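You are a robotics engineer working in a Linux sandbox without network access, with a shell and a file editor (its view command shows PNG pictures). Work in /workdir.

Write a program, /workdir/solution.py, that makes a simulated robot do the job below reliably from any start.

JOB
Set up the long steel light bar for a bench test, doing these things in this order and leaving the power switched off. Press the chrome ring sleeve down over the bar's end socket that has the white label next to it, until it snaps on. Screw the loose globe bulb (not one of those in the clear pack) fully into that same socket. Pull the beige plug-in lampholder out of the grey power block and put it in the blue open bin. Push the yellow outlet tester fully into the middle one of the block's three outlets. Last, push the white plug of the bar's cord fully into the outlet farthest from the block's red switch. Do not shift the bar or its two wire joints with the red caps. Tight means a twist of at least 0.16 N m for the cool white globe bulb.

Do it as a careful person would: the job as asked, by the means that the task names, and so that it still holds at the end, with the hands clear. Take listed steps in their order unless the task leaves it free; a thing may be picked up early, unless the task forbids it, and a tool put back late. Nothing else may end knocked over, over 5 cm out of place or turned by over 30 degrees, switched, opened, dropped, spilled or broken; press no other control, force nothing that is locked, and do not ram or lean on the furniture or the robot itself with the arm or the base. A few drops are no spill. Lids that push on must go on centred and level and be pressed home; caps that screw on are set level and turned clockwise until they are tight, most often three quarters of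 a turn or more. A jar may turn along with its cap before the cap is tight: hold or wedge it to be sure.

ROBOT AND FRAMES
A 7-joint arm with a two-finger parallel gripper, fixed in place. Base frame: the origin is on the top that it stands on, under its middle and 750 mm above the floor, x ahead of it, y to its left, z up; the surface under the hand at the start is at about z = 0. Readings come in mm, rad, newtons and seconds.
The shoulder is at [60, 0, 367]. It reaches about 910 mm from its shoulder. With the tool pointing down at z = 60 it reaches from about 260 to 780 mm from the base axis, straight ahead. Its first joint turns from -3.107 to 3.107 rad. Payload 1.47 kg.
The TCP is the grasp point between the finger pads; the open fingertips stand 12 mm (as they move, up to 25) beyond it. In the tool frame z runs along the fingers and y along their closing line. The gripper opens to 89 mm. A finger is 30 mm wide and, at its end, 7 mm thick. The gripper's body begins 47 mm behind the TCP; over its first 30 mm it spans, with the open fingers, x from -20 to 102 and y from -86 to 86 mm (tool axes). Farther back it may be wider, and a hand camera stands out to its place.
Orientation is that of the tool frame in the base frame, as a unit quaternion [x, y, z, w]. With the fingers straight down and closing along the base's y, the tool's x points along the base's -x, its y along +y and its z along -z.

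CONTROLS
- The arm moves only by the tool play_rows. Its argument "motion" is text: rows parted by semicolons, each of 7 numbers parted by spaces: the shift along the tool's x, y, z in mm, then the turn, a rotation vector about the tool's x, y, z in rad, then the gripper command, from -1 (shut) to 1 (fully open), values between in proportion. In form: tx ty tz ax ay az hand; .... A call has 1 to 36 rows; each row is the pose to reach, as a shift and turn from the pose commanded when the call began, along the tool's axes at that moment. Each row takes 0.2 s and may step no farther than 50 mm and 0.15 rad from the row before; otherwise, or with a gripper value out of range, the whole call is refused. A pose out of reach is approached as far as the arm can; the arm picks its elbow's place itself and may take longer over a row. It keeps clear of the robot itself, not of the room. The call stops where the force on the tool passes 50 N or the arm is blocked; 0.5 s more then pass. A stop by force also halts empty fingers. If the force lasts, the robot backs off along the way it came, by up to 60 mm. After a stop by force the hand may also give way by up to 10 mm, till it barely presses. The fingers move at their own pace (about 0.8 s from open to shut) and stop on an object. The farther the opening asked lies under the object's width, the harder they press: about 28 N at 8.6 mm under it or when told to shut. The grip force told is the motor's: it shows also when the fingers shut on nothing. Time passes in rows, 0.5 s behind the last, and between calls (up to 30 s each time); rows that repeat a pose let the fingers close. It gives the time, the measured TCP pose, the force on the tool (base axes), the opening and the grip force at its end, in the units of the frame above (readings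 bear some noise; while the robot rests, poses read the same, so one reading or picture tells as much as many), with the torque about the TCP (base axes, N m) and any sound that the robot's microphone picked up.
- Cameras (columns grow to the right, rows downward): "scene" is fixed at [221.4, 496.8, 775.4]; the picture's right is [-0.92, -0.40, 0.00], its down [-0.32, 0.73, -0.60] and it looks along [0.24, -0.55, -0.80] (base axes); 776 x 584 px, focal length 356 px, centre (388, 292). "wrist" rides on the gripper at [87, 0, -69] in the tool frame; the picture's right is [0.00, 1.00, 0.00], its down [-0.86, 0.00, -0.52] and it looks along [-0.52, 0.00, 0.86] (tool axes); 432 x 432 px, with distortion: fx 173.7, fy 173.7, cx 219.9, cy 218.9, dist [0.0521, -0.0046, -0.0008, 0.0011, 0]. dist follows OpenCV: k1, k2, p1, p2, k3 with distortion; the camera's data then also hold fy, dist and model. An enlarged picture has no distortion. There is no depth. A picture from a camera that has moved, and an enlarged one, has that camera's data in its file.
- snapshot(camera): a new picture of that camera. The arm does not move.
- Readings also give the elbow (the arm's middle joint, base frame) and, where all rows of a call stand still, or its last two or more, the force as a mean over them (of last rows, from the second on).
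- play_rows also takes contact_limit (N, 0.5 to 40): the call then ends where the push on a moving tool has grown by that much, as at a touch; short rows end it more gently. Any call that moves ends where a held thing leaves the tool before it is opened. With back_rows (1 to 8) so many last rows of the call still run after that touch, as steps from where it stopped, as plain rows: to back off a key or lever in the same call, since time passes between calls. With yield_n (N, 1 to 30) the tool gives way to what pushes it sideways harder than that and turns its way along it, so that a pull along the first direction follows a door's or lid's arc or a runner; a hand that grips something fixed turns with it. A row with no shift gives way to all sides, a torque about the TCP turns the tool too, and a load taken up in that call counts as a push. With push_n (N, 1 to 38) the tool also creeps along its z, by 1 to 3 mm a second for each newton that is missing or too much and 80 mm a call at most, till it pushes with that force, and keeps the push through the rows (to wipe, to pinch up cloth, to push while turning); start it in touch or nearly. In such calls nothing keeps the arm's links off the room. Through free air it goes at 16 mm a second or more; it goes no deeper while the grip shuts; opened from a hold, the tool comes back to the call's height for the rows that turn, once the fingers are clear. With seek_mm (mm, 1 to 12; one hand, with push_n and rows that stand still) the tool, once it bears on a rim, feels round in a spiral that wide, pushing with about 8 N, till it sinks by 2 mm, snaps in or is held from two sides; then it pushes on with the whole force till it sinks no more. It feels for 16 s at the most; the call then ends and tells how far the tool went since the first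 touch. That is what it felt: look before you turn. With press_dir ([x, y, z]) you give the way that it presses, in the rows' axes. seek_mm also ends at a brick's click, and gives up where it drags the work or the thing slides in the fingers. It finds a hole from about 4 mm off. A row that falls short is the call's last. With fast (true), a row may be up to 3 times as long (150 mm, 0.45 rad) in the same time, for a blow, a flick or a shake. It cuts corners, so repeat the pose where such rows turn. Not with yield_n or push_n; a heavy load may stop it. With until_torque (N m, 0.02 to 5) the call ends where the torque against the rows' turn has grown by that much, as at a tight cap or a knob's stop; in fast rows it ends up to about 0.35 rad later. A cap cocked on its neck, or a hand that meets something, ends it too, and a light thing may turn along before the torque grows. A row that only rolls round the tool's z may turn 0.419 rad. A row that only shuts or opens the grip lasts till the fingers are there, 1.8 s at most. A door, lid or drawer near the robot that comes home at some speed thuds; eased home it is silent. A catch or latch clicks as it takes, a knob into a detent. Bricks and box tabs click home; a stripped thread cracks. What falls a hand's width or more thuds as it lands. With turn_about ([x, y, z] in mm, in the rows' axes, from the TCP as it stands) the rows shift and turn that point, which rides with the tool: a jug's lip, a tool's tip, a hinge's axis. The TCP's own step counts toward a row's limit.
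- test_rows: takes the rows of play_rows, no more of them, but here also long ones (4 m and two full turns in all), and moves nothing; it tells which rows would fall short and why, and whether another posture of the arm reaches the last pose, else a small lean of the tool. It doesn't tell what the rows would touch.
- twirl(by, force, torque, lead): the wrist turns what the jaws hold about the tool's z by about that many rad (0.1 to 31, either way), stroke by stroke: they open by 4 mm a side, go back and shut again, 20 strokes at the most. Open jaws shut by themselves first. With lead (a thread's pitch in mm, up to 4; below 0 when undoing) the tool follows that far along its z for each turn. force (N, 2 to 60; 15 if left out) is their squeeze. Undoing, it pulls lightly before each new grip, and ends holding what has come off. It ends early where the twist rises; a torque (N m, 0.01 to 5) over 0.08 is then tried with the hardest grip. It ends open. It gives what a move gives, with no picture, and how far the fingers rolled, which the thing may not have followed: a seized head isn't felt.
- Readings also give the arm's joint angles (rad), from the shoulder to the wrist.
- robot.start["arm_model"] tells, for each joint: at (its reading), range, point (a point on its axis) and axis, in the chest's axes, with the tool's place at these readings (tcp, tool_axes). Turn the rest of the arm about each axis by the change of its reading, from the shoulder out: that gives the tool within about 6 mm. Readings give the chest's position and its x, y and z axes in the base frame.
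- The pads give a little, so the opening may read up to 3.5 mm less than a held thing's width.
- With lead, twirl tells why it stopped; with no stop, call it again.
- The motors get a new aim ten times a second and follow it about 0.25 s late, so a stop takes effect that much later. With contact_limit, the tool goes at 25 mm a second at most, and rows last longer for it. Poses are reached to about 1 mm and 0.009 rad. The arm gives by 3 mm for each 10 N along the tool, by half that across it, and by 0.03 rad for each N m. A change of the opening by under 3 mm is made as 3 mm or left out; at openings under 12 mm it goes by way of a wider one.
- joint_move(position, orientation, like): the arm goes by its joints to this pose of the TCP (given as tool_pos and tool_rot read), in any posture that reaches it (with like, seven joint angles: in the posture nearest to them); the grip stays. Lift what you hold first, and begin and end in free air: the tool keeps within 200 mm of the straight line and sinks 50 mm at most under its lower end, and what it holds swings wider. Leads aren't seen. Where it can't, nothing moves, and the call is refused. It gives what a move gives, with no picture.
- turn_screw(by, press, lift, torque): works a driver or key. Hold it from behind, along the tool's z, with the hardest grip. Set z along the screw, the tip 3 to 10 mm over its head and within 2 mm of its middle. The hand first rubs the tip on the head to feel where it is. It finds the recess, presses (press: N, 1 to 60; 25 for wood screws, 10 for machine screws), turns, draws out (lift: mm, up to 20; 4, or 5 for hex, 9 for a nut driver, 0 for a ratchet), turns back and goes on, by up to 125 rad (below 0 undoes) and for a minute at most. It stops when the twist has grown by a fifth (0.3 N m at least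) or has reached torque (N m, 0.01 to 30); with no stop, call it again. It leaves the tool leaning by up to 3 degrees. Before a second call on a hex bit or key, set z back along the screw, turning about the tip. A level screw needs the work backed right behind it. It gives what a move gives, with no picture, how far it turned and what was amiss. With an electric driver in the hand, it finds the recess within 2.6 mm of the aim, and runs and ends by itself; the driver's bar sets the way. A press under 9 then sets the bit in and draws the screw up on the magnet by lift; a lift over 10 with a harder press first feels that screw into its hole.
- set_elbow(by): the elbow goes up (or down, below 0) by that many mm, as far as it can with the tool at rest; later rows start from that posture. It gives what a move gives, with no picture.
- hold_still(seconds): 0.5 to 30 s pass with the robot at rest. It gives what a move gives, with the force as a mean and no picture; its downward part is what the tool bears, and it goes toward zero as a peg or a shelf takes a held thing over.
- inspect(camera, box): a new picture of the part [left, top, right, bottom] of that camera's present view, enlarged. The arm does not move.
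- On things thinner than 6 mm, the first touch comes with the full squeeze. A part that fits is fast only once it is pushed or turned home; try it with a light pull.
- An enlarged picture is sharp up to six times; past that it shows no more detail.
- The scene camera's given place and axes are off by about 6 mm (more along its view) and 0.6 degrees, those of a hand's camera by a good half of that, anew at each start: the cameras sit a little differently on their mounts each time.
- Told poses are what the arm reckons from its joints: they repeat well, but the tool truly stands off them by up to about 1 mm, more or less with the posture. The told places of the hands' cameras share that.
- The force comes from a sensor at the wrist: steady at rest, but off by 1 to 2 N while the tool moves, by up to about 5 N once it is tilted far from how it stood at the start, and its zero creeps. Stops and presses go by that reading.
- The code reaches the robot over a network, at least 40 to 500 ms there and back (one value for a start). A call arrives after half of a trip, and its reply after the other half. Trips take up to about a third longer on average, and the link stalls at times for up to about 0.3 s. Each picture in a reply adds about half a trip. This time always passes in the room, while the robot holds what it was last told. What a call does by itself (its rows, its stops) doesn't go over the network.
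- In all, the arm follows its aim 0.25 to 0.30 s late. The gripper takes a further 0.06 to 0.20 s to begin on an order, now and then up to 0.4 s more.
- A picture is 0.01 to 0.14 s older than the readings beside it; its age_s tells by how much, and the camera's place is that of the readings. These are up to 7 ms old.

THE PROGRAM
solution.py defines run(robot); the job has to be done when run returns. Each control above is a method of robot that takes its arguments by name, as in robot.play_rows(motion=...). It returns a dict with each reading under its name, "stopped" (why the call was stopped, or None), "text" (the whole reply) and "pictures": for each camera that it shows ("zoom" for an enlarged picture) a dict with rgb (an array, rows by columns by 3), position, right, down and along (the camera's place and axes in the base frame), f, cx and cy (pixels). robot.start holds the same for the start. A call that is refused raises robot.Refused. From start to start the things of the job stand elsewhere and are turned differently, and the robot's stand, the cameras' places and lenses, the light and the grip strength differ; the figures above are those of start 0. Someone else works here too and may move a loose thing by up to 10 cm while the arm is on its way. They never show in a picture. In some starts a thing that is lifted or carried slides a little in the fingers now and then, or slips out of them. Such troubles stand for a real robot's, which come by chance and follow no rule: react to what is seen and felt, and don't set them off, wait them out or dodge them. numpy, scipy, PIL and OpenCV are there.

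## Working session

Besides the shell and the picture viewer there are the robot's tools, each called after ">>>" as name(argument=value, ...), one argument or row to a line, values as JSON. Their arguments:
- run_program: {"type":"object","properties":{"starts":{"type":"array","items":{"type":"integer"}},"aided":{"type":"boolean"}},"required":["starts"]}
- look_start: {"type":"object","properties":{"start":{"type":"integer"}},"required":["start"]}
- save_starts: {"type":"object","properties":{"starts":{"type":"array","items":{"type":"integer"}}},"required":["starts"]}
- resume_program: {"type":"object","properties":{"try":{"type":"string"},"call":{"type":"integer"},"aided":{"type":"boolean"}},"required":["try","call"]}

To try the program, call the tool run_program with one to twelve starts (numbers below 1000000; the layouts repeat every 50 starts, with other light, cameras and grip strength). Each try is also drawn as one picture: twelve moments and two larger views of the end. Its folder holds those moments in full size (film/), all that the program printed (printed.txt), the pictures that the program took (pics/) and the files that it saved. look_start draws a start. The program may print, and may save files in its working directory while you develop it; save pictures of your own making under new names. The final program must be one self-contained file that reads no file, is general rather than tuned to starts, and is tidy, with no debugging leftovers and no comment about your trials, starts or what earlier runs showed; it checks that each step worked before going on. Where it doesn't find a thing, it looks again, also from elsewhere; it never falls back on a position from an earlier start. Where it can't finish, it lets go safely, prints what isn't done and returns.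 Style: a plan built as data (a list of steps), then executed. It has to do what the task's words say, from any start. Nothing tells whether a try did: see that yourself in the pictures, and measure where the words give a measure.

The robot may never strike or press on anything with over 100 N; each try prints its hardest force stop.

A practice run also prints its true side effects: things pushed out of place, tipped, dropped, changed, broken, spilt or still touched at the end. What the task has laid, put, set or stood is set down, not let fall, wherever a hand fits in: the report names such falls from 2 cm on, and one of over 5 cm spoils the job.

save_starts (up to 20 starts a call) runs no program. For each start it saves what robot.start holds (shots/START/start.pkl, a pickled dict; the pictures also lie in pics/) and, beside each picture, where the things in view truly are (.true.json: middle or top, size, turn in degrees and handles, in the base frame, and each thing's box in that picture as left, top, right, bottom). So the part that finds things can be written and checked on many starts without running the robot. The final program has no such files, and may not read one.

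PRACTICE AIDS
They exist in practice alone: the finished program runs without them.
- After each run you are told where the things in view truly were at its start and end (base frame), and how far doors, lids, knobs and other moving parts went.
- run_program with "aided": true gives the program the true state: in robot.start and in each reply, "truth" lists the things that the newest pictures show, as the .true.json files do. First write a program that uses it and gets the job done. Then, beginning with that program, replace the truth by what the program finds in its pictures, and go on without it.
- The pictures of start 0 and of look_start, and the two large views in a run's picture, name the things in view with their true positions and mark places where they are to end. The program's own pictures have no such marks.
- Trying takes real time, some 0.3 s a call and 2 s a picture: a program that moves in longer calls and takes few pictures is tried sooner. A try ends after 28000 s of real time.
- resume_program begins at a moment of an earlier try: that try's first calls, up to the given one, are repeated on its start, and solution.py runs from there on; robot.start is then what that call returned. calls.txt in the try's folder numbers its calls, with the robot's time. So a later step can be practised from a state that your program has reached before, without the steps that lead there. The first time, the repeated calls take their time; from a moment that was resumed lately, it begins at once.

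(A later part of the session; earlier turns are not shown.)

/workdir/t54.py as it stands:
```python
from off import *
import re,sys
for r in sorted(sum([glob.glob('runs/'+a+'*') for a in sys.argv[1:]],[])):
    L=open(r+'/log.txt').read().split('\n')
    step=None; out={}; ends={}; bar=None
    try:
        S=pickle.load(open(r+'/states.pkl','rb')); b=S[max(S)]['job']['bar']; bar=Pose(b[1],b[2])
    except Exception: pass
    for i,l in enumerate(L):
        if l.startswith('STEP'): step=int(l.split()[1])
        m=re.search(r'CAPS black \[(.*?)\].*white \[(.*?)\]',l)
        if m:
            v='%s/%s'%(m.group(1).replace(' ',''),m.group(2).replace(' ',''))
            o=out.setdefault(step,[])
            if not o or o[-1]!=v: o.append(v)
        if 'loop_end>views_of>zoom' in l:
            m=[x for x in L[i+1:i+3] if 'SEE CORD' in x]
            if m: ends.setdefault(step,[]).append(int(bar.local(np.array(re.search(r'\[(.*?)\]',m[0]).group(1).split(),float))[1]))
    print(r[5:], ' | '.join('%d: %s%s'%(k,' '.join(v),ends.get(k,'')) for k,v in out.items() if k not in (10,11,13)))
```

>>> run_program(
  starts=[307,331,304,312,316,326,324,310,300,319],
  aided=true,
)

```text
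start 307: the program ran to its end; ended at 936 s after 597 calls; force stops 0; side effects: none; picture: runs/095_start307/film.png
truly, at the start (base frame, mm): fourth lampholder middle [279.0, 153.0, 17.0], turned to 0.0 degrees (shut -2.0, open 2.0); plug-in lampholder middle [240.0, -345.0, 53.0], turned -90.0 degrees; parts bin top [463.0, -437.0, 4.0], turned 163.0 degrees; outlet tester middle [328.0, -141.0, 14.0], turned -107.0 degrees; middle bench outlet middle [240.0, -295.0, 31.0], turned -90.0 degrees; extension cord plug middle [71.0, 270.0, 8.0], turned -91.0 degrees; left bench outlet middle [240.0, -245.0, 31.0], turned -90.0 degrees; cool white globe bulb middle [440.0, 0.0, 50.0], turned -90.0 degrees; mounting crossbar middle [375.0, 159.0, 1.0], turned -111.0 degrees; packed mirror middle [623.0, 307.0, 280.0], turned -90.0 degrees; battery cap middle [324.0, -227.0, 10.0], turned 99.0 degrees; chrome socket sleeve middle [448.0, 227.0, 11.0], turned -90.0 degrees
truly, at the end (base frame, mm): plug-in lampholder middle [464.0, -439.0, 33.0], turned -47.0 degrees; parts bin top [463.0, -437.0, 4.0], turned 163.0 degrees; outlet tester middle [236.0, -295.0, 59.0], turned -90.0 degrees; middle bench outlet middle [240.0, -295.0, 31.0], turned -90.0 degrees; extension cord plug middle [239.0, -245.0, 49.0], turned -91.0 degrees; left bench outlet middle [240.0, -245.0, 31.0], turned -90.0 degrees; cool white globe bulb middle [279.0, 156.0, 66.0], turned -90.0 degrees; chrome socket sleeve middle [279.0, 156.0, 33.0], turned -91.0 degrees; mounting crossbar middle [375.0, 159.0, 1.0], turned -111.0 degrees; battery cap middle [324.0, -227.0, 10.0], turned 99.0 degrees; packed mirror middle [623.0, 307.0, 280.0], turned -90.0 degrees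; extension cord middle [168.0, 181.0, 14.0]; insulation offcut middle [580.0, -240.0, 16.0], turned 108.0 degrees; voltage pen middle [335.0, -300.0, 9.0], turned 99.0 degrees; insulation offcut middle [606.0, -238.0, 16.0], turned 108.0 degrees; insulation offcut middle [572.0, -270.0, 16.0], turned 108.0 degrees
truly, parts that move: fourth lampholder turns from -2 (shut) to 2 (open) degrees: 0 at the start, -0.2 to 0 on the way, -0.2 at the end; third lampholder turns from -2 (shut) to 2 (open) degrees: 0 at the start, 0 to 0 on the way, -0 at the end; test button slides from 0 (shut) to 3 (open) mm: -0 at the start, -0 to -0 on the way, -0 at the end; power block switch turns from -12 (shut) to 12 (open) degrees: -12 at the start, -12 to -12 on the way, -12 at the end; dimmer knob turns from -135 (shut) to 135 (open) degrees: 135 at the start, 135 to 135 on the way, 135 at the end; reset button slides from 0 (shut) to 3 (open) mm: -0 at the start, -0 to -0 on the way, -0 at the end; voltage pen button slides from 0 (shut) to 2 (open) mm: -0 at the start, -0 to -0 on the way, -0 at the end; second lampholder turns from -2 (shut) to 2 (open) degrees: -0 at the start, -0 to -0 on the way, -0 at the end
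While trying to push the tester into the middle outlet: the tester slipped out of the fingers.
While trying to push the tester into the middle outlet: the tester slipped out of the fingers.
While trying to ease the slack cord back: there is no way to reach it.
While trying to ease the slack cord back: there is no way to reach it.
Not done: ease the slack cord back

start 331: the program ran to its end; ended at 1101 s after 721 calls; force stops 0; side effects: none; picture: runs/095_start331/film.png
truly, at the start (base frame, mm): fourth lampholder middle [279.0, 153.0, 17.0], turned to 0.0 degrees (shut -2.0, open 2.0); plug-in lampholder middle [240.0, -345.0, 53.0], turned -90.0 degrees; parts bin top [464.0, -450.0, 4.0], turned 178.0 degrees; outlet tester middle [328.0, -141.0, 14.0], turned -107.0 degrees; middle bench outlet middle [240.0, -295.0, 31.0], turned -90.0 degrees; extension cord plug middle [71.0, 270.0, 8.0], turned -91.0 degrees; left bench outlet middle [240.0, -245.0, 31.0], turned -90.0 degrees; cool white globe bulb middle [440.0, 0.0, 50.0], turned -90.0 degrees; packed mirror middle [623.0, 307.0, 280.0], turned -90.0 degrees; mounting crossbar middle [375.0, 159.0, 1.0], turned -111.0 degrees; chrome socket sleeve middle [448.0, 227.0, 11.0], turned -90.0 degrees; battery cap middle [324.0, -227.0, 10.0], turned 99.0 degrees; parts dish middle [590.0, -255.0, 21.0], turned -90.0 degrees; voltage pen middle [335.0, -300.0, 9.0], turned 99.0 degrees; voltage pen button middle [338.0, -314.0, 20.0], slid to -0.0 (shut 0.0, open 2.0)
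truly, at the end (base frame, mm): plug-in lampholder middle [466.0, -452.0, 33.0], turned -32.0 degrees; parts bin top [464.0, -450.0, 4.0], turned 178.0 degrees; outlet tester middle [237.0, -295.0, 59.0], turned -90.0 degrees; middle bench outlet middle [240.0, -295.0, 31.0], turned -90.0 degrees; extension cord plug middle [239.0, -245.0, 49.0], turned -90.0 degrees; left bench outlet middle [240.0, -245.0, 31.0], turned -90.0 degrees; cool white globe bulb middle [280.0, 159.0, 66.0], turned -88.0 degrees; chrome socket sleeve middle [280.0, 159.0, 33.0], turned -57.0 degrees; mounting crossbar middle [375.0, 159.0, 1.0], turned -111.0 degrees; battery cap middle [324.0, -227.0, 10.0], turned 99.0 degrees; packed mirror middle [623.0, 307.0, 280.0], turned -90.0 degrees; extension cord middle [174.0, 175.0, 14.0]; insulation offcut middle [580.0, -240.0, 16.0], turned 108.0 degrees; voltage pen middle [335.0, -300.0, 9.0], turned 99.0 degrees; insulation offcut middle [606.0, -238.0, 16.0], turned 108.0 degrees; insulation offcut middle [572.0, -270.0, 16.0], turned 108.0 degrees
truly, parts that move: fourth lampholder turns from -2 (shut) to 2 (open) degrees: 0 at the start, -0.2 to 0 on the way, -0.2 at the end; voltage pen button slides from 0 (shut) to 2 (open) mm: -0 at the start, -0 to -0 on the way, -0 at the end; third lampholder turns from -2 (shut) to 2 (open) degrees: 0 at the start, 0 to 0 on the way, -0 at the end; desk lamp shade turns from 0 (shut) to 30 (open) degrees: -0 at the start, -0 to -0 on the way, -0 at the end; second lampholder turns from -2 (shut) to 2 (open) degrees: 0 at the start, 0 to 0 on the way, -0 at the end; power block switch turns from -12 (shut) to 12 (open) degrees: -12 at the start, -12 to -12 on the way, -12 at the end;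 test button slides from 0 (shut) to 3 (open) mm: -0 at the start, -0 to -0 on the way, -0 at the end; reset button slides from 0 (shut) to 3 (open) mm: -0 at the start, -0 to -0 on the way, -0 at the end
While trying to press the sleeve onto the labelled socket: the sleeve did not snap on.
While trying to press the sleeve onto the labelled socket: the sleeve did not snap on.
While trying to ease the slack cord back: there is no way to reach it.
While trying to ease the slack cord back: there is no way to reach it.
Not done: ease the slack cord back

start 304: the program ran to its end; ended at 801 s after 518 calls; force stops 0; side effects: none; picture: runs/095_start304/film.png
truly, at the start (base frame, mm): fourth lampholder middle [279.0, 603.0, 17.0], turned to 0.0 degrees (shut -2.0, open 2.0); plug-in lampholder middle [240.0, 105.0, 53.0], turned -90.0 degrees; parts bin top [461.0, -30.0, 4.0], turned -8.0 degrees; outlet tester middle [329.0, 309.0, 14.0], turned -107.0 degrees; middle bench outlet middle [240.0, 155.0, 31.0], turned -90.0 degrees; extension cord plug middle [71.0, 720.0, 8.0], turned -91.0 degrees; left bench outlet middle [240.0, 205.0, 31.0], turned -90.0 degrees
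truly, at the end (base frame, mm): plug-in lampholder middle [448.0, -13.0, 21.0], turned -115.0 degrees; parts bin top [461.0, -30.0, 4.0], turned -8.0 degrees; outlet tester middle [236.0, 155.0, 59.0], turned -90.0 degrees; middle bench outlet middle [240.0, 155.0, 31.0], turned -90.0 degrees; extension cord plug middle [240.0, 205.0, 49.0], turned -90.0 degrees; left bench outlet middle [240.0, 205.0, 31.0], turned -90.0 degrees; parts bin middle [461.0, -30.0, 38.0], turned -8.0 degrees; power block switch middle [240.0, 8.0, 44.0], turned to -12.0 degrees (shut -12.0, open 12.0); cross screwdriver middle [345.0, -75.0, 15.0], turned -84.0 degrees; test button middle [250.0, 66.0, 42.0], slid to -0.0 (shut 0.0, open 3.0); dimmer knob middle [240.0, -63.0, 47.0], turned to 135.0 degrees (shut -135.0, open 135.0); reset button middle [230.0, 66.0, 42.0], slid to -0.0 (shut 0.0, open 3.0); voltage pen middle [335.0, 150.0, 9.0], turned 99.0 degrees; cardboard bulb tray middle [605.0, -65.0, 14.0], turned -90.0 degrees; insulating tape middle [250.0, -172.0, 10.0], turned -90.0 degrees; battery cap middle [325.0, 223.0, 10.0], turned 99.0 degrees
truly, parts that move: fourth lampholder turns from -2 (shut) to 2 (open) degrees: 0 at the start, 0 to 0.2 on the way, 0 at the end; reset button slides from 0 (shut) to 3 (open) mm: -0 at the start, -0 to -0 on the way, -0 at the end; power block switch turns from -12 (shut) to 12 (open) degrees: -12 at the start, -12 to -12 on the way, -12 at the end; dimmer knob turns from -135 (shut) to 135 (open) degrees: 135 at the start, 135 to 135 on the way, 135 at the end; test button slides from 0 (shut) to 3 (open) mm: -0 at the start, -0 to -0 on the way, -0 at the end; glass cleaner trigger turns from 0 (shut) to 20 (open) degrees: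 -0 at the start, -0 to -0 on the way, -0 at the end; voltage pen button slides from 0 (shut) to 2 (open) mm: -0 at the start, -0 to -0 on the way, -0 at the end; third lampholder turns from -2 (shut) to 2 (open) degrees: 0 at the start, 0 to 0 on the way, 0 at the end
The job is done.

start 312: the program ran to its end; ended at 951 s after 623 calls; force stops 1, the hardest at 62 N; side effects: none; picture: runs/095_start312/film.png
truly, at the start (base frame, mm): fourth lampholder middle [279.0, 603.0, 17.0], turned to 0.0 degrees (shut -2.0, open 2.0); plug-in lampholder middle [240.0, 105.0, 53.0], turned -90.0 degrees; parts bin top [439.0, 210.0, 4.0], turned -179.0 degrees; outlet tester middle [329.0, 309.0, 14.0], turned -107.0 degrees; middle bench outlet middle [240.0, 155.0, 31.0], turned -90.0 degrees; extension cord plug middle [71.0, 720.0, 8.0], turned -91.0 degrees; left bench outlet middle [240.0, 205.0, 31.0], turned -90.0 degrees; battery cap middle [325.0, 223.0, 10.0], turned 99.0 degrees
truly, at the end (base frame, mm): plug-in lampholder middle [446.0, 261.0, 22.0], turned 69.0 degrees; parts bin top [439.0, 210.0, 4.0], turned -178.0 degrees; outlet tester middle [237.0, 155.0, 59.0], turned -90.0 degrees; middle bench outlet middle [240.0, 155.0, 31.0], turned -90.0 degrees; extension cord plug middle [240.0, 205.0, 49.0], turned -89.0 degrees; left bench outlet middle [240.0, 205.0, 31.0], turned -90.0 degrees; power block switch middle [240.0, 8.0, 44.0], turned to -12.0 degrees (shut -12.0, open 12.0); cross screwdriver middle [345.0, -75.0, 15.0], turned -84.0 degrees; test button middle [250.0, 66.0, 42.0], slid to -0.0 (shut 0.0, open 3.0); dimmer knob middle [240.0, -63.0, 47.0], turned to 135.0 degrees (shut -135.0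, open 135.0); reset button middle [230.0, 66.0, 42.0], slid to -0.0 (shut 0.0, open 3.0); voltage pen middle [335.0, 150.0, 9.0], turned 99.0 degrees; parts bin middle [439.0, 210.0, 38.0], turned -178.0 degrees; cardboard bulb tray middle [605.0, -65.0, 14.0], turned -90.0 degrees; insulating tape middle [250.0, -172.0, 10.0], turned -90.0 degrees; battery cap middle [325.0, 223.0, 10.0], turned 99.0 degrees
truly, parts that move: fourth lampholder turns from -2 (shut) to 2 (open) degrees: 0 at the start, -0.1 to 0 on the way, -0.1 at the end; reset button slides from 0 (shut) to 3 (open) mm: -0 at the start, -0 to -0 on the way, -0 at the end; power block switch turns from -12 (shut) to 12 (open) degrees: -12 at the start, -12 to -12 on the way, -12 at the end; dimmer knob turns from -135 (shut) to 135 (open) degrees: 135 at the start, 135 to 135 on the way, 135 at the end; test button slides from 0 (shut) to 3 (open) mm: -0 at the start, -0 to -0 on the way, -0 at the end; voltage pen button slides from 0 (shut) to 2 (open) mm: -0 at the start, -0 to -0 on the way, -0 at the end; third lampholder turns from -2 (shut) to 2 (open) degrees: 0 at the start, 0 to 0 on the way, 0 at the end
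While trying to push the tester into the middle outlet: the tester slipped out of the fingers.
While trying to push the tester into the middle outlet: the tester did not snap in.
The job is done.

start 316: the program ran to its end; ended at 1041 s after 581 calls; force stops 0; side effects: none; picture: runs/095_start316/film.png
truly, at the start (base frame, mm): fourth lampholder middle [229.0, 203.0, 17.0], turned to 0.0 degrees (shut -2.0, open 2.0); plug-in lampholder middle [190.0, -295.0, 53.0], turned -90.0 degrees; parts bin top [422.0, -457.0, 4.0], turned -179.0 degrees; outlet tester middle [278.0, -91.0, 14.0], turned -107.0 degrees; middle bench outlet middle [190.0, -245.0, 31.0], turned -90.0 degrees; extension cord plug middle [21.0, 320.0, 8.0], turned -91.0 degrees; left bench outlet middle [190.0, -195.0, 31.0], turned -90.0 degrees; cool white globe bulb middle [390.0, 50.0, 50.0], turned -90.0 degrees; parts dish middle [540.0, -205.0, 21.0], turned -90.0 degrees; battery cap middle [274.0, -177.0, 10.0], turned 99.0 degrees; voltage pen button middle [288.0, -264.0, 20.0], slid to -0.0 (shut 0.0, open 2.0); voltage pen middle [285.0, -250.0, 9.0], turned 99.0 degrees
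truly, at the end (base frame, mm): plug-in lampholder middle [423.0, -461.0, 33.0], turned -30.0 degrees; parts bin top [422.0, -457.0, 4.0], turned -179.0 degrees; outlet tester middle [186.0, -245.0, 59.0], turned -90.0 degrees; middle bench outlet middle [190.0, -245.0, 31.0], turned -90.0 degrees; extension cord plug middle [189.0, -195.0, 49.0], turned -89.0 degrees; left bench outlet middle [190.0, -195.0, 31.0], turned -90.0 degrees; cool white globe bulb middle [232.0, 204.0, 66.0], turned -80.0 degrees; battery cap middle [274.0, -177.0, 10.0], turned 99.0 degrees; mounting crossbar middle [325.0, 209.0, 1.0], turned -111.0 degrees; chrome socket sleeve middle [232.0, 204.0, 33.0], turned -90.0 degrees; insulation offcut middle [556.0, -188.0, 16.0], turned 108.0 degrees; parts dish middle [540.0, -205.0, 21.0], turned -90.0 degrees; insulation offcut middle [552.0, -215.0, 16.0], turned 108.0 degrees; packed mirror middle [573.0, 357.0, 280.0], turned -90.0 degrees; voltage pen middle [285.0, -250.0, 9.0], turned 99.0 degrees
truly, parts that move: fourth lampholder turns from -2 (shut) to 2 (open) degrees: 0 at the start, -0.1 to 0 on the way, -0.1 at the end; voltage pen button slides from 0 (shut) to 2 (open) mm: -0 at the start, -0 to -0 on the way, -0 at the end; power block switch turns from -12 (shut) to 12 (open) degrees: -12 at the start, -12 to -12 on the way, -12 at the end; dimmer knob turns from -135 (shut) to 135 (open) degrees: 135 at the start, 135 to 135 on the way, 135 at the end; test button slides from 0 (shut) to 3 (open) mm: -0 at the start, -0 to -0 on the way, -0 at the end; reset button slides from 0 (shut) to 3 (open) mm: -0 at the start, -0 to -0 on the way, -0 at the end; third lampholder turns from -2 (shut) to 2 (open) degrees: 0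 at the start, 0 to 0 on the way, 0 at the end; desk lamp shade turns from 0 (shut) to 30 (open) degrees: -0 at the start, -0 to -0 on the way, -0 at the end
Looking again: the tester is no longer where it was.
The job is done.

start 326: the program ran to its end; ended at 1175 s after 717 calls; force stops 1, the hardest at 58 N; side effects: none; picture: runs/095_start326/film.png
truly, at the start (base frame, mm): fourth lampholder middle [229.0, 203.0, 17.0], turned to 0.0 degrees (shut -2.0, open 2.0); plug-in lampholder middle [190.0, -295.0, 53.0], turned -90.0 degrees; parts bin top [433.0, -462.0, 4.0], turned -175.0 degrees; outlet tester middle [278.0, -91.0, 14.0], turned -107.0 degrees; middle bench outlet middle [190.0, -245.0, 31.0], turned -90.0 degrees; extension cord plug middle [21.0, 320.0, 8.0], turned -91.0 degrees; left bench outlet middle [190.0, -195.0, 31.0], turned -90.0 degrees; cool white globe bulb middle [390.0, 50.0, 50.0], turned -90.0 degrees; parts dish middle [540.0, -205.0, 21.0], turned -90.0 degrees; packed mirror middle [573.0, 357.0, 280.0], turned -90.0 degrees; mounting crossbar middle [325.0, 209.0, 1.0], turned -111.0 degrees; battery cap middle [274.0, -177.0, 10.0], turned 99.0 degrees; chrome socket sleeve middle [398.0, 277.0, 11.0], turned -90.0 degrees
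truly, at the end (base frame, mm): plug-in lampholder middle [436.0, -467.0, 33.0], turned -25.0 degrees; parts bin top [433.0, -462.0, 4.0], turned -175.0 degrees; outlet tester middle [187.0, -245.0, 59.0], turned -90.0 degrees; middle bench outlet middle [190.0, -245.0, 31.0], turned -90.0 degrees; extension cord plug middle [189.0, -195.0, 49.0], turned -90.0 degrees; left bench outlet middle [190.0, -195.0, 31.0], turned -90.0 degrees; cool white globe bulb middle [231.0, 204.0, 66.0], turned -93.0 degrees; battery cap middle [274.0, -177.0, 10.0], turned 99.0 degrees; mounting crossbar middle [325.0, 209.0, 1.0], turned -111.0 degrees; chrome socket sleeve middle [231.0, 204.0, 33.0], turned -89.0 degrees; parts dish middle [540.0, -205.0, 21.0], turned -90.0 degrees; insulation offcut middle [552.0, -215.0, 16.0], turned 108.0 degrees; voltage pen middle [285.0, -250.0, 9.0], turned 99.0 degrees; packed mirror middle [573.0, 357.0, 280.0], turned -90.0 degrees; extension cord middle [134.0, 211.0, 14.0]
truly, parts that move: fourth lampholder turns from -2 (shut) to 2 (open) degrees: 0 at the start, -0.7 to 1.5 on the way, -0.7 at the end; power block switch turns from -12 (shut) to 12 (open) degrees: -12 at the start, -12 to -12 on the way, -12 at the end; dimmer knob turns from -135 (shut) to 135 (open) degrees: 135 at the start, 135 to 135 on the way, 135 at the end; test button slides from 0 (shut) to 3 (open) mm: -0 at the start, -0 to -0 on the way, -0 at the end; reset button slides from 0 (shut) to 3 (open) mm: -0 at the start, -0 to -0 on the way, -0 at the end; third lampholder turns from -2 (shut) to 2 (open) degrees: 0 at the start, 0 to 0 on the way, 0 at the end; desk lamp shade turns from 0 (shut) to 30 (open) degrees: -0 at the start, -0 to -0 on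 the way, -0 at the end; glass cleaner trigger turns from 0 (shut) to 20 (open) degrees: -0 at the start, -0 to -0 on the way, -0 at the end
While trying to push the tester into the middle outlet: the tester slipped out of the fingers.
Looking again: the fingers did not shut on the tester.
While trying to push the tester into the middle outlet: the tester slipped out of the fingers.
While trying to push the tester into the middle outlet: the tester slipped out of the fingers.
While trying to push the tester into the middle outlet: the tester did not snap in.
The job is done.

start 324: the program ran to its end; ended at 862 s after 581 calls; force stops 0; side effects: none; picture: runs/095_start324/film.png
truly, at the start (base frame, mm): fourth lampholder middle [229.0, 253.0, 17.0], turned to 0.0 degrees (shut -2.0, open 2.0); plug-in lampholder middle [190.0, -245.0, 53.0], turned -90.0 degrees; parts bin top [402.0, -373.0, 4.0], turned 177.0 degrees; outlet tester middle [278.0, -41.0, 14.0], turned -107.0 degrees; middle bench outlet middle [190.0, -195.0, 31.0], turned -90.0 degrees; extension cord plug middle [21.0, 370.0, 8.0], turned -91.0 degrees; left bench outlet middle [190.0, -145.0, 31.0], turned -90.0 degrees; cool white globe bulb middle [390.0, 100.0, 50.0], turned -90.0 degrees; packed mirror middle [573.0, 407.0, 280.0], turned -90.0 degrees; mounting crossbar middle [325.0, 259.0, 1.0], turned -111.0 degrees; chrome socket sleeve middle [398.0, 327.0, 11.0], turned -90.0 degrees; battery cap middle [275.0, -127.0, 10.0], turned 99.0 degrees; third lampholder middle [214.0, 397.0, 17.0], turned to 0.0 degrees (shut -2.0, open 2.0); parts dish middle [540.0, -155.0, 21.0], turned -90.0 degrees; black lead middle [201.0, 412.0, 34.0]; extension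 cord middle [119.0, 302.0, 5.0]
truly, at the end (base frame, mm): fourth lampholder middle [229.0, 256.0, 17.0], turned to -0.0 degrees (shut -2.0, open 2.0); plug-in lampholder middle [402.0, -376.0, 33.0], turned -32.0 degrees; parts bin top [402.0, -373.0, 4.0], turned 177.0 degrees; outlet tester middle [186.0, -195.0, 59.0], turned -90.0 degrees; middle bench outlet middle [190.0, -195.0, 31.0], turned -90.0 degrees; extension cord plug middle [189.0, -145.0, 49.0], turned -90.0 degrees; left bench outlet middle [190.0, -145.0, 31.0], turned -90.0 degrees; battery cap middle [275.0, -127.0, 10.0], turned 99.0 degrees; parts dish middle [540.0, -155.0, 21.0], turned -90.0 degrees; voltage pen middle [285.0, -200.0, 9.0], turned 99.0 degrees; cool white globe bulb middle [229.0, 256.0, 66.0], turned -87.0 degrees; mounting crossbar middle [325.0, 259.0, 1.0], turned -111.0 degrees; chrome socket sleeve middle [229.0, 256.0, 33.0], turned -89.0 degrees; test button middle [200.0, -284.0, 42.0], slid to -0.0 (shut 0.0, open 3.0); reset button middle [180.0, -284.0, 42.0], slid to -0.0 (shut 0.0, open 3.0); packed mirror middle [573.0, 407.0, 280.0], turned -90.0 degrees
truly, parts that move: fourth lampholder turns from -2 (shut) to 2 (open) degrees: 0 at the start, 0 to 0.2 on the way, -0 at the end; third lampholder turns from -2 (shut) to 2 (open) degrees: 0 at the start, 0 to 0 on the way, 0 at the end; desk lamp shade turns from 0 (shut) to 30 (open) degrees: -0 at the start, -0 to -0 on the way, -0 at the end; test button slides from 0 (shut) to 3 (open) mm: -0 at the start, -0 to -0 on the way, -0 at the end; power block switch turns from -12 (shut) to 12 (open) degrees: -12 at the start, -12 to -12 on the way, -12 at the end; dimmer knob turns from -135 (shut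) to 135 (open) degrees: 135 at the start, 135 to 135 on the way, 135 at the end; reset button slides from 0 (shut) to 3 (open) mm: -0 at the start, -0 to -0 on the way, -0 at the end; glass cleaner trigger turns from 0 (shut) to 20 (open) degrees: -0 at the start, -0 to -0 on the way, -0 at the end
The job is done.

start 310: the program ran to its end; ended at 1133 s after 662 calls; force stops 1, the hardest at 59 N; side effects: none; picture: runs/095_start310/film.png
truly, at the start (base frame, mm): fourth lampholder middle [279.0, 253.0, 17.0], turned to 0.0 degrees (shut -2.0, open 2.0); plug-in lampholder middle [240.0, -245.0, 53.0], turned -90.0 degrees; parts bin top [472.0, -365.0, 4.0], turned 12.0 degrees; outlet tester middle [328.0, -41.0, 14.0], turned -107.0 degrees; middle bench outlet middle [240.0, -195.0, 31.0], turned -90.0 degrees; extension cord plug middle [71.0, 370.0, 8.0], turned -91.0 degrees; left bench outlet middle [240.0, -145.0, 31.0], turned -90.0 degrees; cool white globe bulb middle [440.0, 100.0, 50.0], turned -90.0 degrees; battery cap middle [325.0, -127.0, 10.0], turned 99.0 degrees; parts dish middle [590.0, -155.0, 21.0], turned -90.0 degrees; voltage pen button middle [338.0, -214.0, 20.0], slid to -0.0 (shut 0.0, open 2.0); voltage pen middle [335.0, -200.0, 9.0], turned 99.0 degrees; packed mirror middle [623.0, 407.0, 280.0], turned -90.0 degrees; mounting crossbar middle [375.0, 259.0, 1.0], turned -111.0 degrees
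truly, at the end (base frame, mm): fourth lampholder middle [280.0, 253.0, 17.0], turned to -0.1 degrees (shut -2.0, open 2.0); plug-in lampholder middle [475.0, -373.0, 33.0], turned -16.0 degrees; parts bin top [472.0, -365.0, 4.0], turned 12.0 degrees; outlet tester middle [237.0, -195.0, 60.0], turned -90.0 degrees; middle bench outlet middle [240.0, -195.0, 31.0], turned -90.0 degrees; extension cord plug middle [240.0, -145.0, 49.0], turned -90.0 degrees; left bench outlet middle [240.0, -145.0, 31.0], turned -90.0 degrees; battery cap middle [325.0, -127.0, 10.0], turned 99.0 degrees; voltage pen middle [335.0, -200.0, 9.0], turned 99.0 degrees; cool white globe bulb middle [280.0, 253.0, 66.0], turned -86.0 degrees; parts dish middle [590.0, -155.0, 21.0], turned -90.0 degrees; insulation offcut middle [606.0, -138.0, 16.0], turned 108.0 degrees; chrome socket sleeve middle [280.0, 253.0, 33.0], turned -85.0 degrees; insulation offcut middle [602.0, -165.0, 16.0], turned 108.0 degrees; mounting crossbar middle [375.0, 259.0, 1.0], turned -111.0 degrees; test button middle [250.0, -284.0, 42.0], slid to -0.0 (shut 0.0, open 3.0)
truly, parts that move: fourth lampholder turns from -2 (shut) to 2 (open) degrees: 0 at the start, -0.1 to 0.1 on the way, -0.1 at the end; voltage pen button slides from 0 (shut) to 2 (open) mm: -0 at the start, -0 to -0 on the way, -0 at the end; test button slides from 0 (shut) to 3 (open) mm: -0 at the start, -0 to -0 on the way, -0 at the end; power block switch turns from -12 (shut) to 12 (open) degrees: -12 at the start, -12 to -12 on the way, -12 at the end; dimmer knob turns from -135 (shut) to 135 (open) degrees: 135 at the start, 135 to 135 on the way, 135 at the end; glass cleaner trigger turns from 0 (shut) to 20 (open) degrees: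 -0 at the start, -0 to -0 on the way, -0 at the end; reset button slides from 0 (shut) to 3 (open) mm: -0 at the start, -0 to -0 on the way, -0 at the end; third lampholder turns from -2 (shut) to 2 (open) degrees: 0 at the start, 0 to 0 on the way, 0 at the end
While trying to push the tester into the middle outlet: the tester slipped out of the fingers.
While trying to push the tester into the middle outlet: the tester slipped out of the fingers.
The job is done.

start 300: the program ran to its end; ended at 927 s after 575 calls; force stops 0; side effects: none; picture: runs/095_start300/film.png
truly, at the start (base frame, mm): fourth lampholder middle [279.0, 203.0, 17.0], turned to 0.0 degrees (shut -2.0, open 2.0); plug-in lampholder middle [240.0, -295.0, 53.0], turned -90.0 degrees; parts bin top [442.0, -271.0, 4.0], turned -6.0 degrees; outlet tester middle [328.0, -91.0, 14.0], turned -107.0 degrees; middle bench outlet middle [240.0, -245.0, 31.0], turned -90.0 degrees; extension cord plug middle [71.0, 320.0, 8.0], turned -91.0 degrees; left bench outlet middle [240.0, -195.0, 31.0], turned -90.0 degrees; packed mirror middle [623.0, 357.0, 280.0], turned -90.0 degrees; cool white globe bulb middle [440.0, 50.0, 50.0], turned -90.0 degrees; mounting crossbar middle [375.0, 209.0, 1.0], turned -111.0 degrees; chrome socket sleeve middle [448.0, 277.0, 11.0], turned -90.0 degrees; black lead middle [251.0, 362.0, 34.0]; third lampholder middle [264.0, 347.0, 17.0], turned to 0.0 degrees (shut -2.0, open 2.0); desk lamp shade middle [382.0, 556.0, 403.0], turned to -0.0 degrees (shut 0.0, open 30.0); white lead middle [244.0, 366.0, 30.0]; extension cord middle [169.0, 252.0, 5.0]
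truly, at the end (base frame, mm): plug-in lampholder middle [444.0, -269.0, 33.0], turned -35.0 degrees; parts bin top [442.0, -271.0, 4.0], turned -6.0 degrees; outlet tester middle [237.0, -245.0, 59.0], turned -90.0 degrees; middle bench outlet middle [240.0, -245.0, 31.0], turned -90.0 degrees; extension cord plug middle [240.0, -195.0, 49.0], turned -90.0 degrees; left bench outlet middle [240.0, -195.0, 31.0], turned -90.0 degrees; cool white globe bulb middle [280.0, 203.0, 66.0], turned -82.0 degrees; battery cap middle [324.0, -177.0, 10.0], turned 99.0 degrees; chrome socket sleeve middle [280.0, 203.0, 33.0], turned -88.0 degrees; mounting crossbar middle [375.0, 209.0, 1.0], turned -111.0 degrees; voltage pen middle [335.0, -250.0, 9.0], turned 99.0 degrees; parts bin middle [442.0, -271.0, 38.0], turned -6.0 degrees; insulation offcut middle [580.0, -190.0, 16.0], turned 108.0 degrees; insulation offcut middle [572.0, -220.0, 16.0], turned 108.0 degrees; insulation offcut middle [606.0, -188.0, 16.0], turned 108.0 degrees; parts dish middle [590.0, -205.0, 21.0], turned -90.0 degrees
truly, parts that move: fourth lampholder turns from -2 (shut) to 2 (open) degrees: 0 at the start, -0.1 to 0.1 on the way, -0.1 at the end; third lampholder turns from -2 (shut) to 2 (open) degrees: 0 at the start, 0 to 0 on the way, -0 at the end; desk lamp shade turns from 0 (shut) to 30 (open) degrees: -0 at the start, -0 to -0 on the way, -0 at the end; test button slides from 0 (shut) to 3 (open) mm: -0 at the start, -0 to -0 on the way, -0 at the end; power block switch turns from -12 (shut) to 12 (open) degrees: -12 at the start, -12 to -12 on the way, -12 at the end; dimmer knob turns from -135 (shut) to 135 (open) degrees: 135 at the start, 135 to 135 on the way, 135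 at the end; reset button slides from 0 (shut) to 3 (open) mm: -0 at the start, -0 to -0 on the way, -0 at the end; voltage pen button slides from 0 (shut) to 2 (open) mm: -0 at the start, -0 to -0 on the way, -0 at the end
Looking again: the tester is no longer where it was.
The job is done.

start 319: the program ran to its end; ended at 1009 s after 577 calls; force stops 1, the hardest at 63 N; side effects: none; picture: runs/095_start319/film.png
truly, at the start (base frame, mm): fourth lampholder middle [279.0, 203.0, 17.0], turned to 0.0 degrees (shut -2.0, open 2.0); plug-in lampholder middle [240.0, -295.0, 53.0], turned -90.0 degrees; parts bin top [444.0, -350.0, 4.0], turned 3.0 degrees; outlet tester middle [328.0, -91.0, 14.0], turned -107.0 degrees; middle bench outlet middle [240.0, -245.0, 31.0], turned -90.0 degrees; extension cord plug middle [71.0, 320.0, 8.0], turned -91.0 degrees; left bench outlet middle [240.0, -195.0, 31.0], turned -90.0 degrees; cool white globe bulb middle [440.0, 50.0, 50.0], turned -90.0 degrees; battery cap middle [324.0, -177.0, 10.0], turned 99.0 degrees; parts dish middle [590.0, -205.0, 21.0], turned -90.0 degrees; packed mirror middle [623.0, 357.0, 280.0], turned -90.0 degrees; mounting crossbar middle [375.0, 209.0, 1.0], turned -111.0 degrees; voltage pen middle [335.0, -250.0, 9.0], turned 99.0 degrees; voltage pen button middle [338.0, -264.0, 20.0], slid to -0.0 (shut 0.0, open 2.0); chrome socket sleeve middle [448.0, 277.0, 11.0], turned -90.0 degrees
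truly, at the end (base frame, mm): plug-in lampholder middle [444.0, -343.0, 33.0], turned -24.0 degrees; parts bin top [444.0, -350.0, 4.0], turned 3.0 degrees; outlet tester middle [237.0, -245.0, 59.0], turned -90.0 degrees; middle bench outlet middle [240.0, -245.0, 31.0], turned -90.0 degrees; extension cord plug middle [240.0, -195.0, 49.0], turned -91.0 degrees; left bench outlet middle [240.0, -195.0, 31.0], turned -90.0 degrees; cool white globe bulb middle [280.0, 204.0, 66.0], turned -80.0 degrees; battery cap middle [324.0, -177.0, 10.0], turned 99.0 degrees; chrome socket sleeve middle [280.0, 204.0, 33.0], turned -90.0 degrees; mounting crossbar middle [375.0, 209.0, 1.0], turned -111.0 degrees; voltage pen middle [335.0, -250.0, 9.0], turned 99.0 degrees; insulation offcut middle [580.0, -190.0, 16.0], turned 108.0 degrees; insulation offcut middle [572.0, -220.0, 16.0], turned 108.0 degrees; insulation offcut middle [606.0, -188.0, 16.0], turned 108.0 degrees; parts dish middle [590.0, -205.0, 21.0], turned -90.0 degrees; insulation offcut middle [602.0, -215.0, 16.0], turned 108.0 degrees
truly, parts that move: fourth lampholder turns from -2 (shut) to 2 (open) degrees: 0 at the start, -0.2 to 0 on the way, -0.2 at the end; voltage pen button slides from 0 (shut) to 2 (open) mm: -0 at the start, -0 to -0 on the way, -0 at the end; third lampholder turns from -2 (shut) to 2 (open) degrees: 0 at the start, 0 to 0 on the way, 0 at the end; desk lamp shade turns from 0 (shut) to 30 (open) degrees: -0 at the start, -0 to -0 on the way, -0 at the end; power block switch turns from -12 (shut) to 12 (open) degrees: -12 at the start, -12 to -12 on the way, -12 at the end; test button slides from 0 (shut) to 3 (open) mm: -0 at the start, -0 to -0 on the way, -0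 at the end; reset button slides from 0 (shut) to 3 (open) mm: -0 at the start, -0 to -0 on the way, -0 at the end; dimmer knob turns from -135 (shut) to 135 (open) degrees: 135 at the start, 135 to 135 on the way, 135 at the end
While trying to push the tester into the middle outlet: the tester did not snap in.
The job is done.
```

```bash
cd /workdir && python t54.py 095 | cut -c1-230; for d in runs/095*; do echo "$d $(grep -c REFUSED $d/log.txt)"; grep -n "force\b.*N\|stopped" $d/log.txt | grep -iv "touch\|contact\|torque" | cut -c1-260 | head -3; done
```

```text
095_start300 9: 1,1/0,0 | 12: 0,0/1,0[227, 327, 366] | 14: 0,0/1,0 1,0/4,9 1,-1/4,10[258, 346, 430] | 16: 1,-2/4,11 1,-2/2,9 0,-2/3,5 | 17: 0,-2/3,5
095_start304 9: 1,1/0,0 | 12: 2,4/2,4 3,6/2,5[232, 322, 357] | 14: 2,3/2,6 2,3/3,9 3,2/4,17 2,2/2,17[233, 317, 355, 354] | 16: -3,-7/-3,7 | 17: -3,-7/-3,7
095_start307 9: 1,1/0,0 | 12: 1,4/2,3[234, 305, 345] | 14: 1,4/2,3 1,4/2,6 2,3/4,12 2,3/4,14[260, 304, 354, 414] | 16: 2,2/4,14 | 17: 2,2/4,14
095_start310 9: 1,1/0,0 | 16: 1,-5/1,8 | 17: 1,-5/1,8
095_start312 9: 2,1/0,0 | 12: 2,2/3,2 2,3/3,2 2,3/3,5[234, 322, 362] | 14: 2,2/3,5 2,2/4,9 3,0/4,12 3,0/5,14[241, 309, 354, 344] | 16: 0,-5/1,10 -3,-9/0,3 | 17: -3,-9/0,3
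095_start316 9: 1,1/0,0 | 12: 4,5/4,4 4,7/4,5[229, 334] | 14: 4,7/4,5 4,6/4,6 4,6/5,10 4,3/6,14[243, 313, 343, 385] | 16: 4,-1/4,12 3,0/3,9 2,-1/3,4 | 17: 2,-1/3,4
095_start319 9: 1,1/0,0 | 12: 3,4/4,5 3,6/4,5[228, 318, 358] | 14: 3,6/4,6 3,6/4,10 3,3/5,13[246, 318, 404] | 16: 3,1/4,13 2,1/4,11 2,1/3,5 | 17: 2,1/3,5
095_start324 9: 1,1/0,0 | 12: 2,5/3,5 2,6/2,7[228, 332] | 14: 2,2/3,7 1,2/3,9 2,2/4,12 2,2/4,13[229, 306, 358, 421] | 16: 2,1/4,13 1,1/3,10 1,1/3,7 0,1/2,3 | 17: 0,1/2,3
095_start326 9: 1,1/0,0 | 12: 3,4/4,4[230, 331, 361] | 14: 3,4/4,4 4,4/4,6 4,3/6,10 5,2/7,13[266, 311, 360, 436] | 16: 5,1/6,14 4,2/6,13 4,2/6,7 4,2/5,4 | 17: 4,2/5,4
095_start331 9: 0,1/0,1 | 12: 0,4/2,4[230, 296, 340] | 14: 0,4/2,4 0,4/2,7 0,4/3,12 1,3/3,15[251, 298, 349, 407] | 16: 1,3/3,15 1,4/2,14 | 17: 1,4/2,14
runs/095_start300 0
380:#310 play_ plug_in>press_home>line t560 [ 238.1 -245.9  124.8] F [-0.6 -1.   0.6] M [0.12, -0.08, 0.01] w 0.0 q [-0.9, -0.07, -0.05, 2.84, -0.02, 0.37, -0.93] ["stopped in row 4: the force on the tool changed by as much as was asked; the commanded pose now
434:#350 play_ cross_bar>fetch>pick>line t604 [ 72.7 319.9  29.7] F [-0.5 -0.8  1.4] M [0.17, -0.11, 0.0] w 31.2 q [1.53, 0.39, -0.01, 2.73, -0.06, 0.02, 1.58] ["stopped in row 7: the force on the tool changed by as much as was asked; the commanded pose now li
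467:#372 play_ pay_out>carry_cord>line t641 [ 90.2 274.   25.2] F [-0.3 -0.9  0.2] M [0.15, -0.04, 0.02] w 36.0 q [1.53, 0.37, -0.11, 2.83, -0.29, -0.01, -0.43] ["stopped in row 10: the force on the tool changed by as much as was asked; the commanded pose now 
runs/095_start304 0
322:#265 play_ plug_in>press_home>line t450 [230.  155.1 129. ] F [-0.1  0.   0.7] M [0.02, -0.07, 0.0] w 0.0 q [0.64, -0.18, -0.01, 2.89, 0.27, 0.67, 0.41] ["stopped in row 4: the force on the tool changed by as much as was asked; the commanded pose now lies 
409:#325 play_ pay_out>carry_cord>line t528 [ 99.  651.2  24.9] F [-0.1  0.2  0.8] M [0.02, -0.02, 0.0] w 35.5 q [1.48, 1.07, 0.04, 1.3, -0.04, 0.77, -0.63] ["stopped in row 10: the force on the tool changed by as much as was asked; the commanded pose now lies
438:#344 play_ pay_out>carry_cord>line t555 [ 85.3 697.5  26.1] F [-0.3 -0.1  0.8] M [0.0, -0.07, 0.0] w 35.9 q [1.52, 1.16, 0.02, 1.14, -0.02, 0.73, 0.02] ["stopped in row 10: the force on the tool changed by as much as was asked; the commanded pose now lies 
runs/095_start307 0
228:#183 joint plug_in>make_ready>lay>lay>carry>approach>travel t302 [410.3  -1.2 105.4] F [ 0.1 -0.2 -0.3] M [0.02, 0.01, -0.02] w 0.0 q [-0.02, 0.13, 0.01, 2.68, -0.0, 0.33, -1.87] ['stopped: the held thing left the tool; the commanded pose is now the measur
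296:#239 joint plug_in>make_ready>lay>lay>carry>approach>travel t414 [427.5 -58.  127. ] F [ 0.  -0.3 -0.2] M [0.03, 0.0, -0.01] w 0.0 q [0.06, 0.21, -0.02, 2.46, -0.68, 0.75, -1.0] ['heard: thud', 'stopped: the held thing left the tool; the commanded pose is 
349:#286 play_ plug_in>press_home>line t489 [ 236.8 -295.   125.2] F [ 0.2 -0.2 -0.1] M [0.04, 0.02, -0.02] w 0.0 q [-0.93, 0.04, -0.1, 2.7, 0.01, 0.4, -1.03] ["stopped in row 5: the force on the tool changed by as much as was asked; the commanded pose now lie
runs/095_start310 3
301:#245 joint plug_in>make_ready>lay>lay>carry>approach>travel t412 [418.2 110.6 148. ] F [ 1.  -0.4  0.6] M [0.03, 0.12, 0.06] w 0.0 q [0.16, 0.12, -0.08, 2.52, 0.83, 0.75, 0.98] ['heard: thud', 'stopped: the held thing left the tool; the commanded pose is n
376:#305 joint plug_in>make_ready>lay>lay>carry>approach>travel t543 [425.6  23.4 162.5] F [0.4 0.  0.5] M [0.04, 0.02, -0.01] w 0.0 q [-0.11, 0.18, 0.09, 2.32, 0.19, 0.98, -1.81] ['heard: thud', 'stopped: the held thing left the tool; the commanded pose is no
548:#448 play_ plug_in>press_home>line t832 [ 226.5 -196.6  127.4] F [0.6 0.4 0.9] M [-0.06, 0.12, 0.0] w 0.0 q [-0.8, -0.18, -0.03, 2.91, -0.22, 0.51, -0.64] ["stopped in row 4: the force on the tool changed by as much as was asked; the commanded pose now lie
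runs/095_start312 0
294:#238 joint plug_in>carry>approach>travel t388 [354.1 371.4 107.8] F [0.7 0.1 0.8] M [-0.04, -0.03, 0.04] w 0.0 q [0.44, 0.78, 0.14, 1.76, 0.71, 1.3, -2.08] ['stopped: the held thing left the tool; the commanded pose is now the measured one']
387:#315 play_ plug_in>press_home>line t548 [231.  154.9 128.2] F [0.7 0.3 1.4] M [-0.02, 0.05, 0.01] w 0.0 q [0.65, -0.18, -0.02, 2.89, 0.26, 0.67, 0.4] ["stopped in row 4: the force on the tool changed by as much as was asked; the commanded pose now lies on 
400:#328 play_ plug_in>press_home>add_load>nudge t559 [233.  154.  125.5] F [0.3 0.1 2.4] M [-0.04, 0.06, 0.01] w 0.0 q [0.65, -0.19, -0.01, 2.92, 0.27, 0.62, 0.39] ['stopped in row 1: the force on the tool passed its limit at 62 N (the readings are from after
runs/095_start316 0
381:#309 play_ plug_in>press_home>line t616 [ 188.  -246.4  125.4] F [ 0.2 -0.5  0.1] M [0.05, 0.0, 0.0] w 0.0 q [-1.04, -0.15, -0.06, 2.93, -0.02, 0.37, -1.09] ["stopped in row 3: the force on the tool changed by as much as was asked; the commanded pose now l
437:#351 play_ cross_bar>fetch>pick>line t669 [ 21.5 320.8  29.9] F [ 0.3 -0.8  1.7] M [0.03, 0.03, 0.0] w 31.3 q [1.67, 0.4, 0.0, 2.72, -0.08, 0.02, 1.75] ["stopped in row 7: the force on the tool changed by as much as was asked; the commanded pose now lies o
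471:#374 play_ pay_out>carry_cord>line t709 [ 42.6 273.3  25.2] F [-0.7 -0.3  0.2] M [0.05, -0.07, 0.01] w 36.0 q [1.68, 0.37, -0.09, 2.83, -0.28, -0.01, -0.29] ["stopped in row 10: the force on the tool changed by as much as was asked; the commanded pose now 
runs/095_start319 0
350:#287 play_ plug_in>press_home>line t556 [ 237.3 -245.4  125.4] F [ 0.  -0.2  1.1] M [0.07, 0.03, 0.0] w 0.0 q [-0.9, -0.08, -0.04, 2.84, -0.01, 0.38, -0.93] ["stopped in row 4: the force on the tool changed by as much as was asked; the commanded pose now l
365:#302 play_ plug_in>press_home>add_load>nudge t573 [ 238.  -246.5  123.3] F [ 0.1 -0.5  0.4] M [0.08, 0.01, 0.0] w 0.0 q [-0.9, -0.08, -0.05, 2.87, -0.0, 0.31, -0.94] ['stopped in row 1: the force on the tool passed its limit at 63 N (the readings are from 
377:#312 play_ plug_in>press_home>line t591 [ 237.5 -245.3  122.2] F [ 0.7 -0.6  1.5] M [0.04, 0.05, 0.0] w 0.0 q [-0.88, -0.06, -0.07, 2.85, -0.0, 0.35, -0.94] ["stopped in row 7: the force on the tool changed by as much as was asked; the commanded pose now l
runs/095_start324 0
353:#291 play_ plug_in>press_home>line t488 [ 187.6 -187.7  128. ] F [0.5 0.4 0.1] M [-0.09, 0.04, 0.02] w 0.0 q [-1.04, -0.18, -0.02, 2.89, 0.21, 0.68, 0.32] ["stopped in row 5: the force on the tool changed by as much as was asked; the commanded pose now lie
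405:#329 play_ cross_bar>fetch>pick>line t529 [ 22.3 371.6  29.9] F [0.3 0.  0.7] M [0.0, -0.01, 0.01] w 30.8 q [1.67, 0.46, 0.0, 2.56, -0.0, 0.13, 1.69] ["stopped in row 7: the force on the tool changed by as much as was asked; the commanded pose now lies on 
438:#351 play_ pay_out>carry_cord>line t564 [ 54.  303.3  24.4] F [-0.1  0.1 -0.1] M [-0.03, -0.04, 0.01] w 36.0 q [1.61, 0.4, 0.01, 2.78, 0.13, -0.04, -0.6] ["stopped in row 10: the force on the tool changed by as much as was asked; the commanded pose now lie
runs/095_start326 1
301:#243 joint plug_in>make_ready>lay>lay>carry>approach>travel t423 [368.9  73.5 175.4] F [ 0.1  0.  -0.3] M [-0.03, 0.0, -0.02] w 0.0 q [0.58, 0.12, -0.1, 2.41, -0.41, 1.12, 2.46] ['heard: thud', 'stopped: the held thing left the tool; the commanded pose is 
397:#314 joint plug_in>carry>approach>travel t598 [346.5  32.7 107.1] F [ 0.5  0.1 -0.6] M [-0.08, 0.04, -0.06] w 0.0 q [0.68, 0.47, -0.09, 2.35, -0.65, 1.21, 2.38] ['stopped: the held thing left the tool; the commanded pose is now the measured one']
428:#337 joint plug_in>make_ready>lay>lay>carry>approach>travel t640 [356.6  45.8 104. ] F [ 0.  -0.3 -0.2] M [0.04, -0.03, 0.0] w 0.0 q [0.15, 0.03, 0.04, 2.81, -0.74, 0.36, -0.89] ['stopped: the held thing left the tool; the commanded pose is now the measure
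runs/095_start331 2
464:#390 play_ plug_in>press_home>line t642 [ 237.  -293.9  125.2] F [0.7 0.7 0.4] M [-0.11, 0.11, 0.0] w 0.0 q [-0.98, 0.04, -0.05, 2.71, 0.0, 0.4, -1.03] ["stopped in row 4: the force on the tool changed by as much as was asked; the commanded pose now lies o
505:#424 play_ free_plug>line t681 [ 71.1 270.7  39.6] F [0.4 0.5 0.5] M [-0.05, 0.15, -0.01] w 0.0 q [1.51, 0.3, -0.02, 2.9, -0.14, -0.05, 0.06] ["stopped in row 8: the force on the tool changed by as much as was asked; the commanded pose now lies on the row'
571:#470 play_ pay_out>carry_cord>line t750 [ 60.8 300.5  24.5] F [1.  0.7 0.1] M [-0.07, 0.16, -0.01] w 36.0 q [1.56, 0.4, -0.02, 2.79, -0.11, -0.04, -0.21] ["stopped in row 10: the force on the tool changed by as much as was asked; the commanded pose now lie
```

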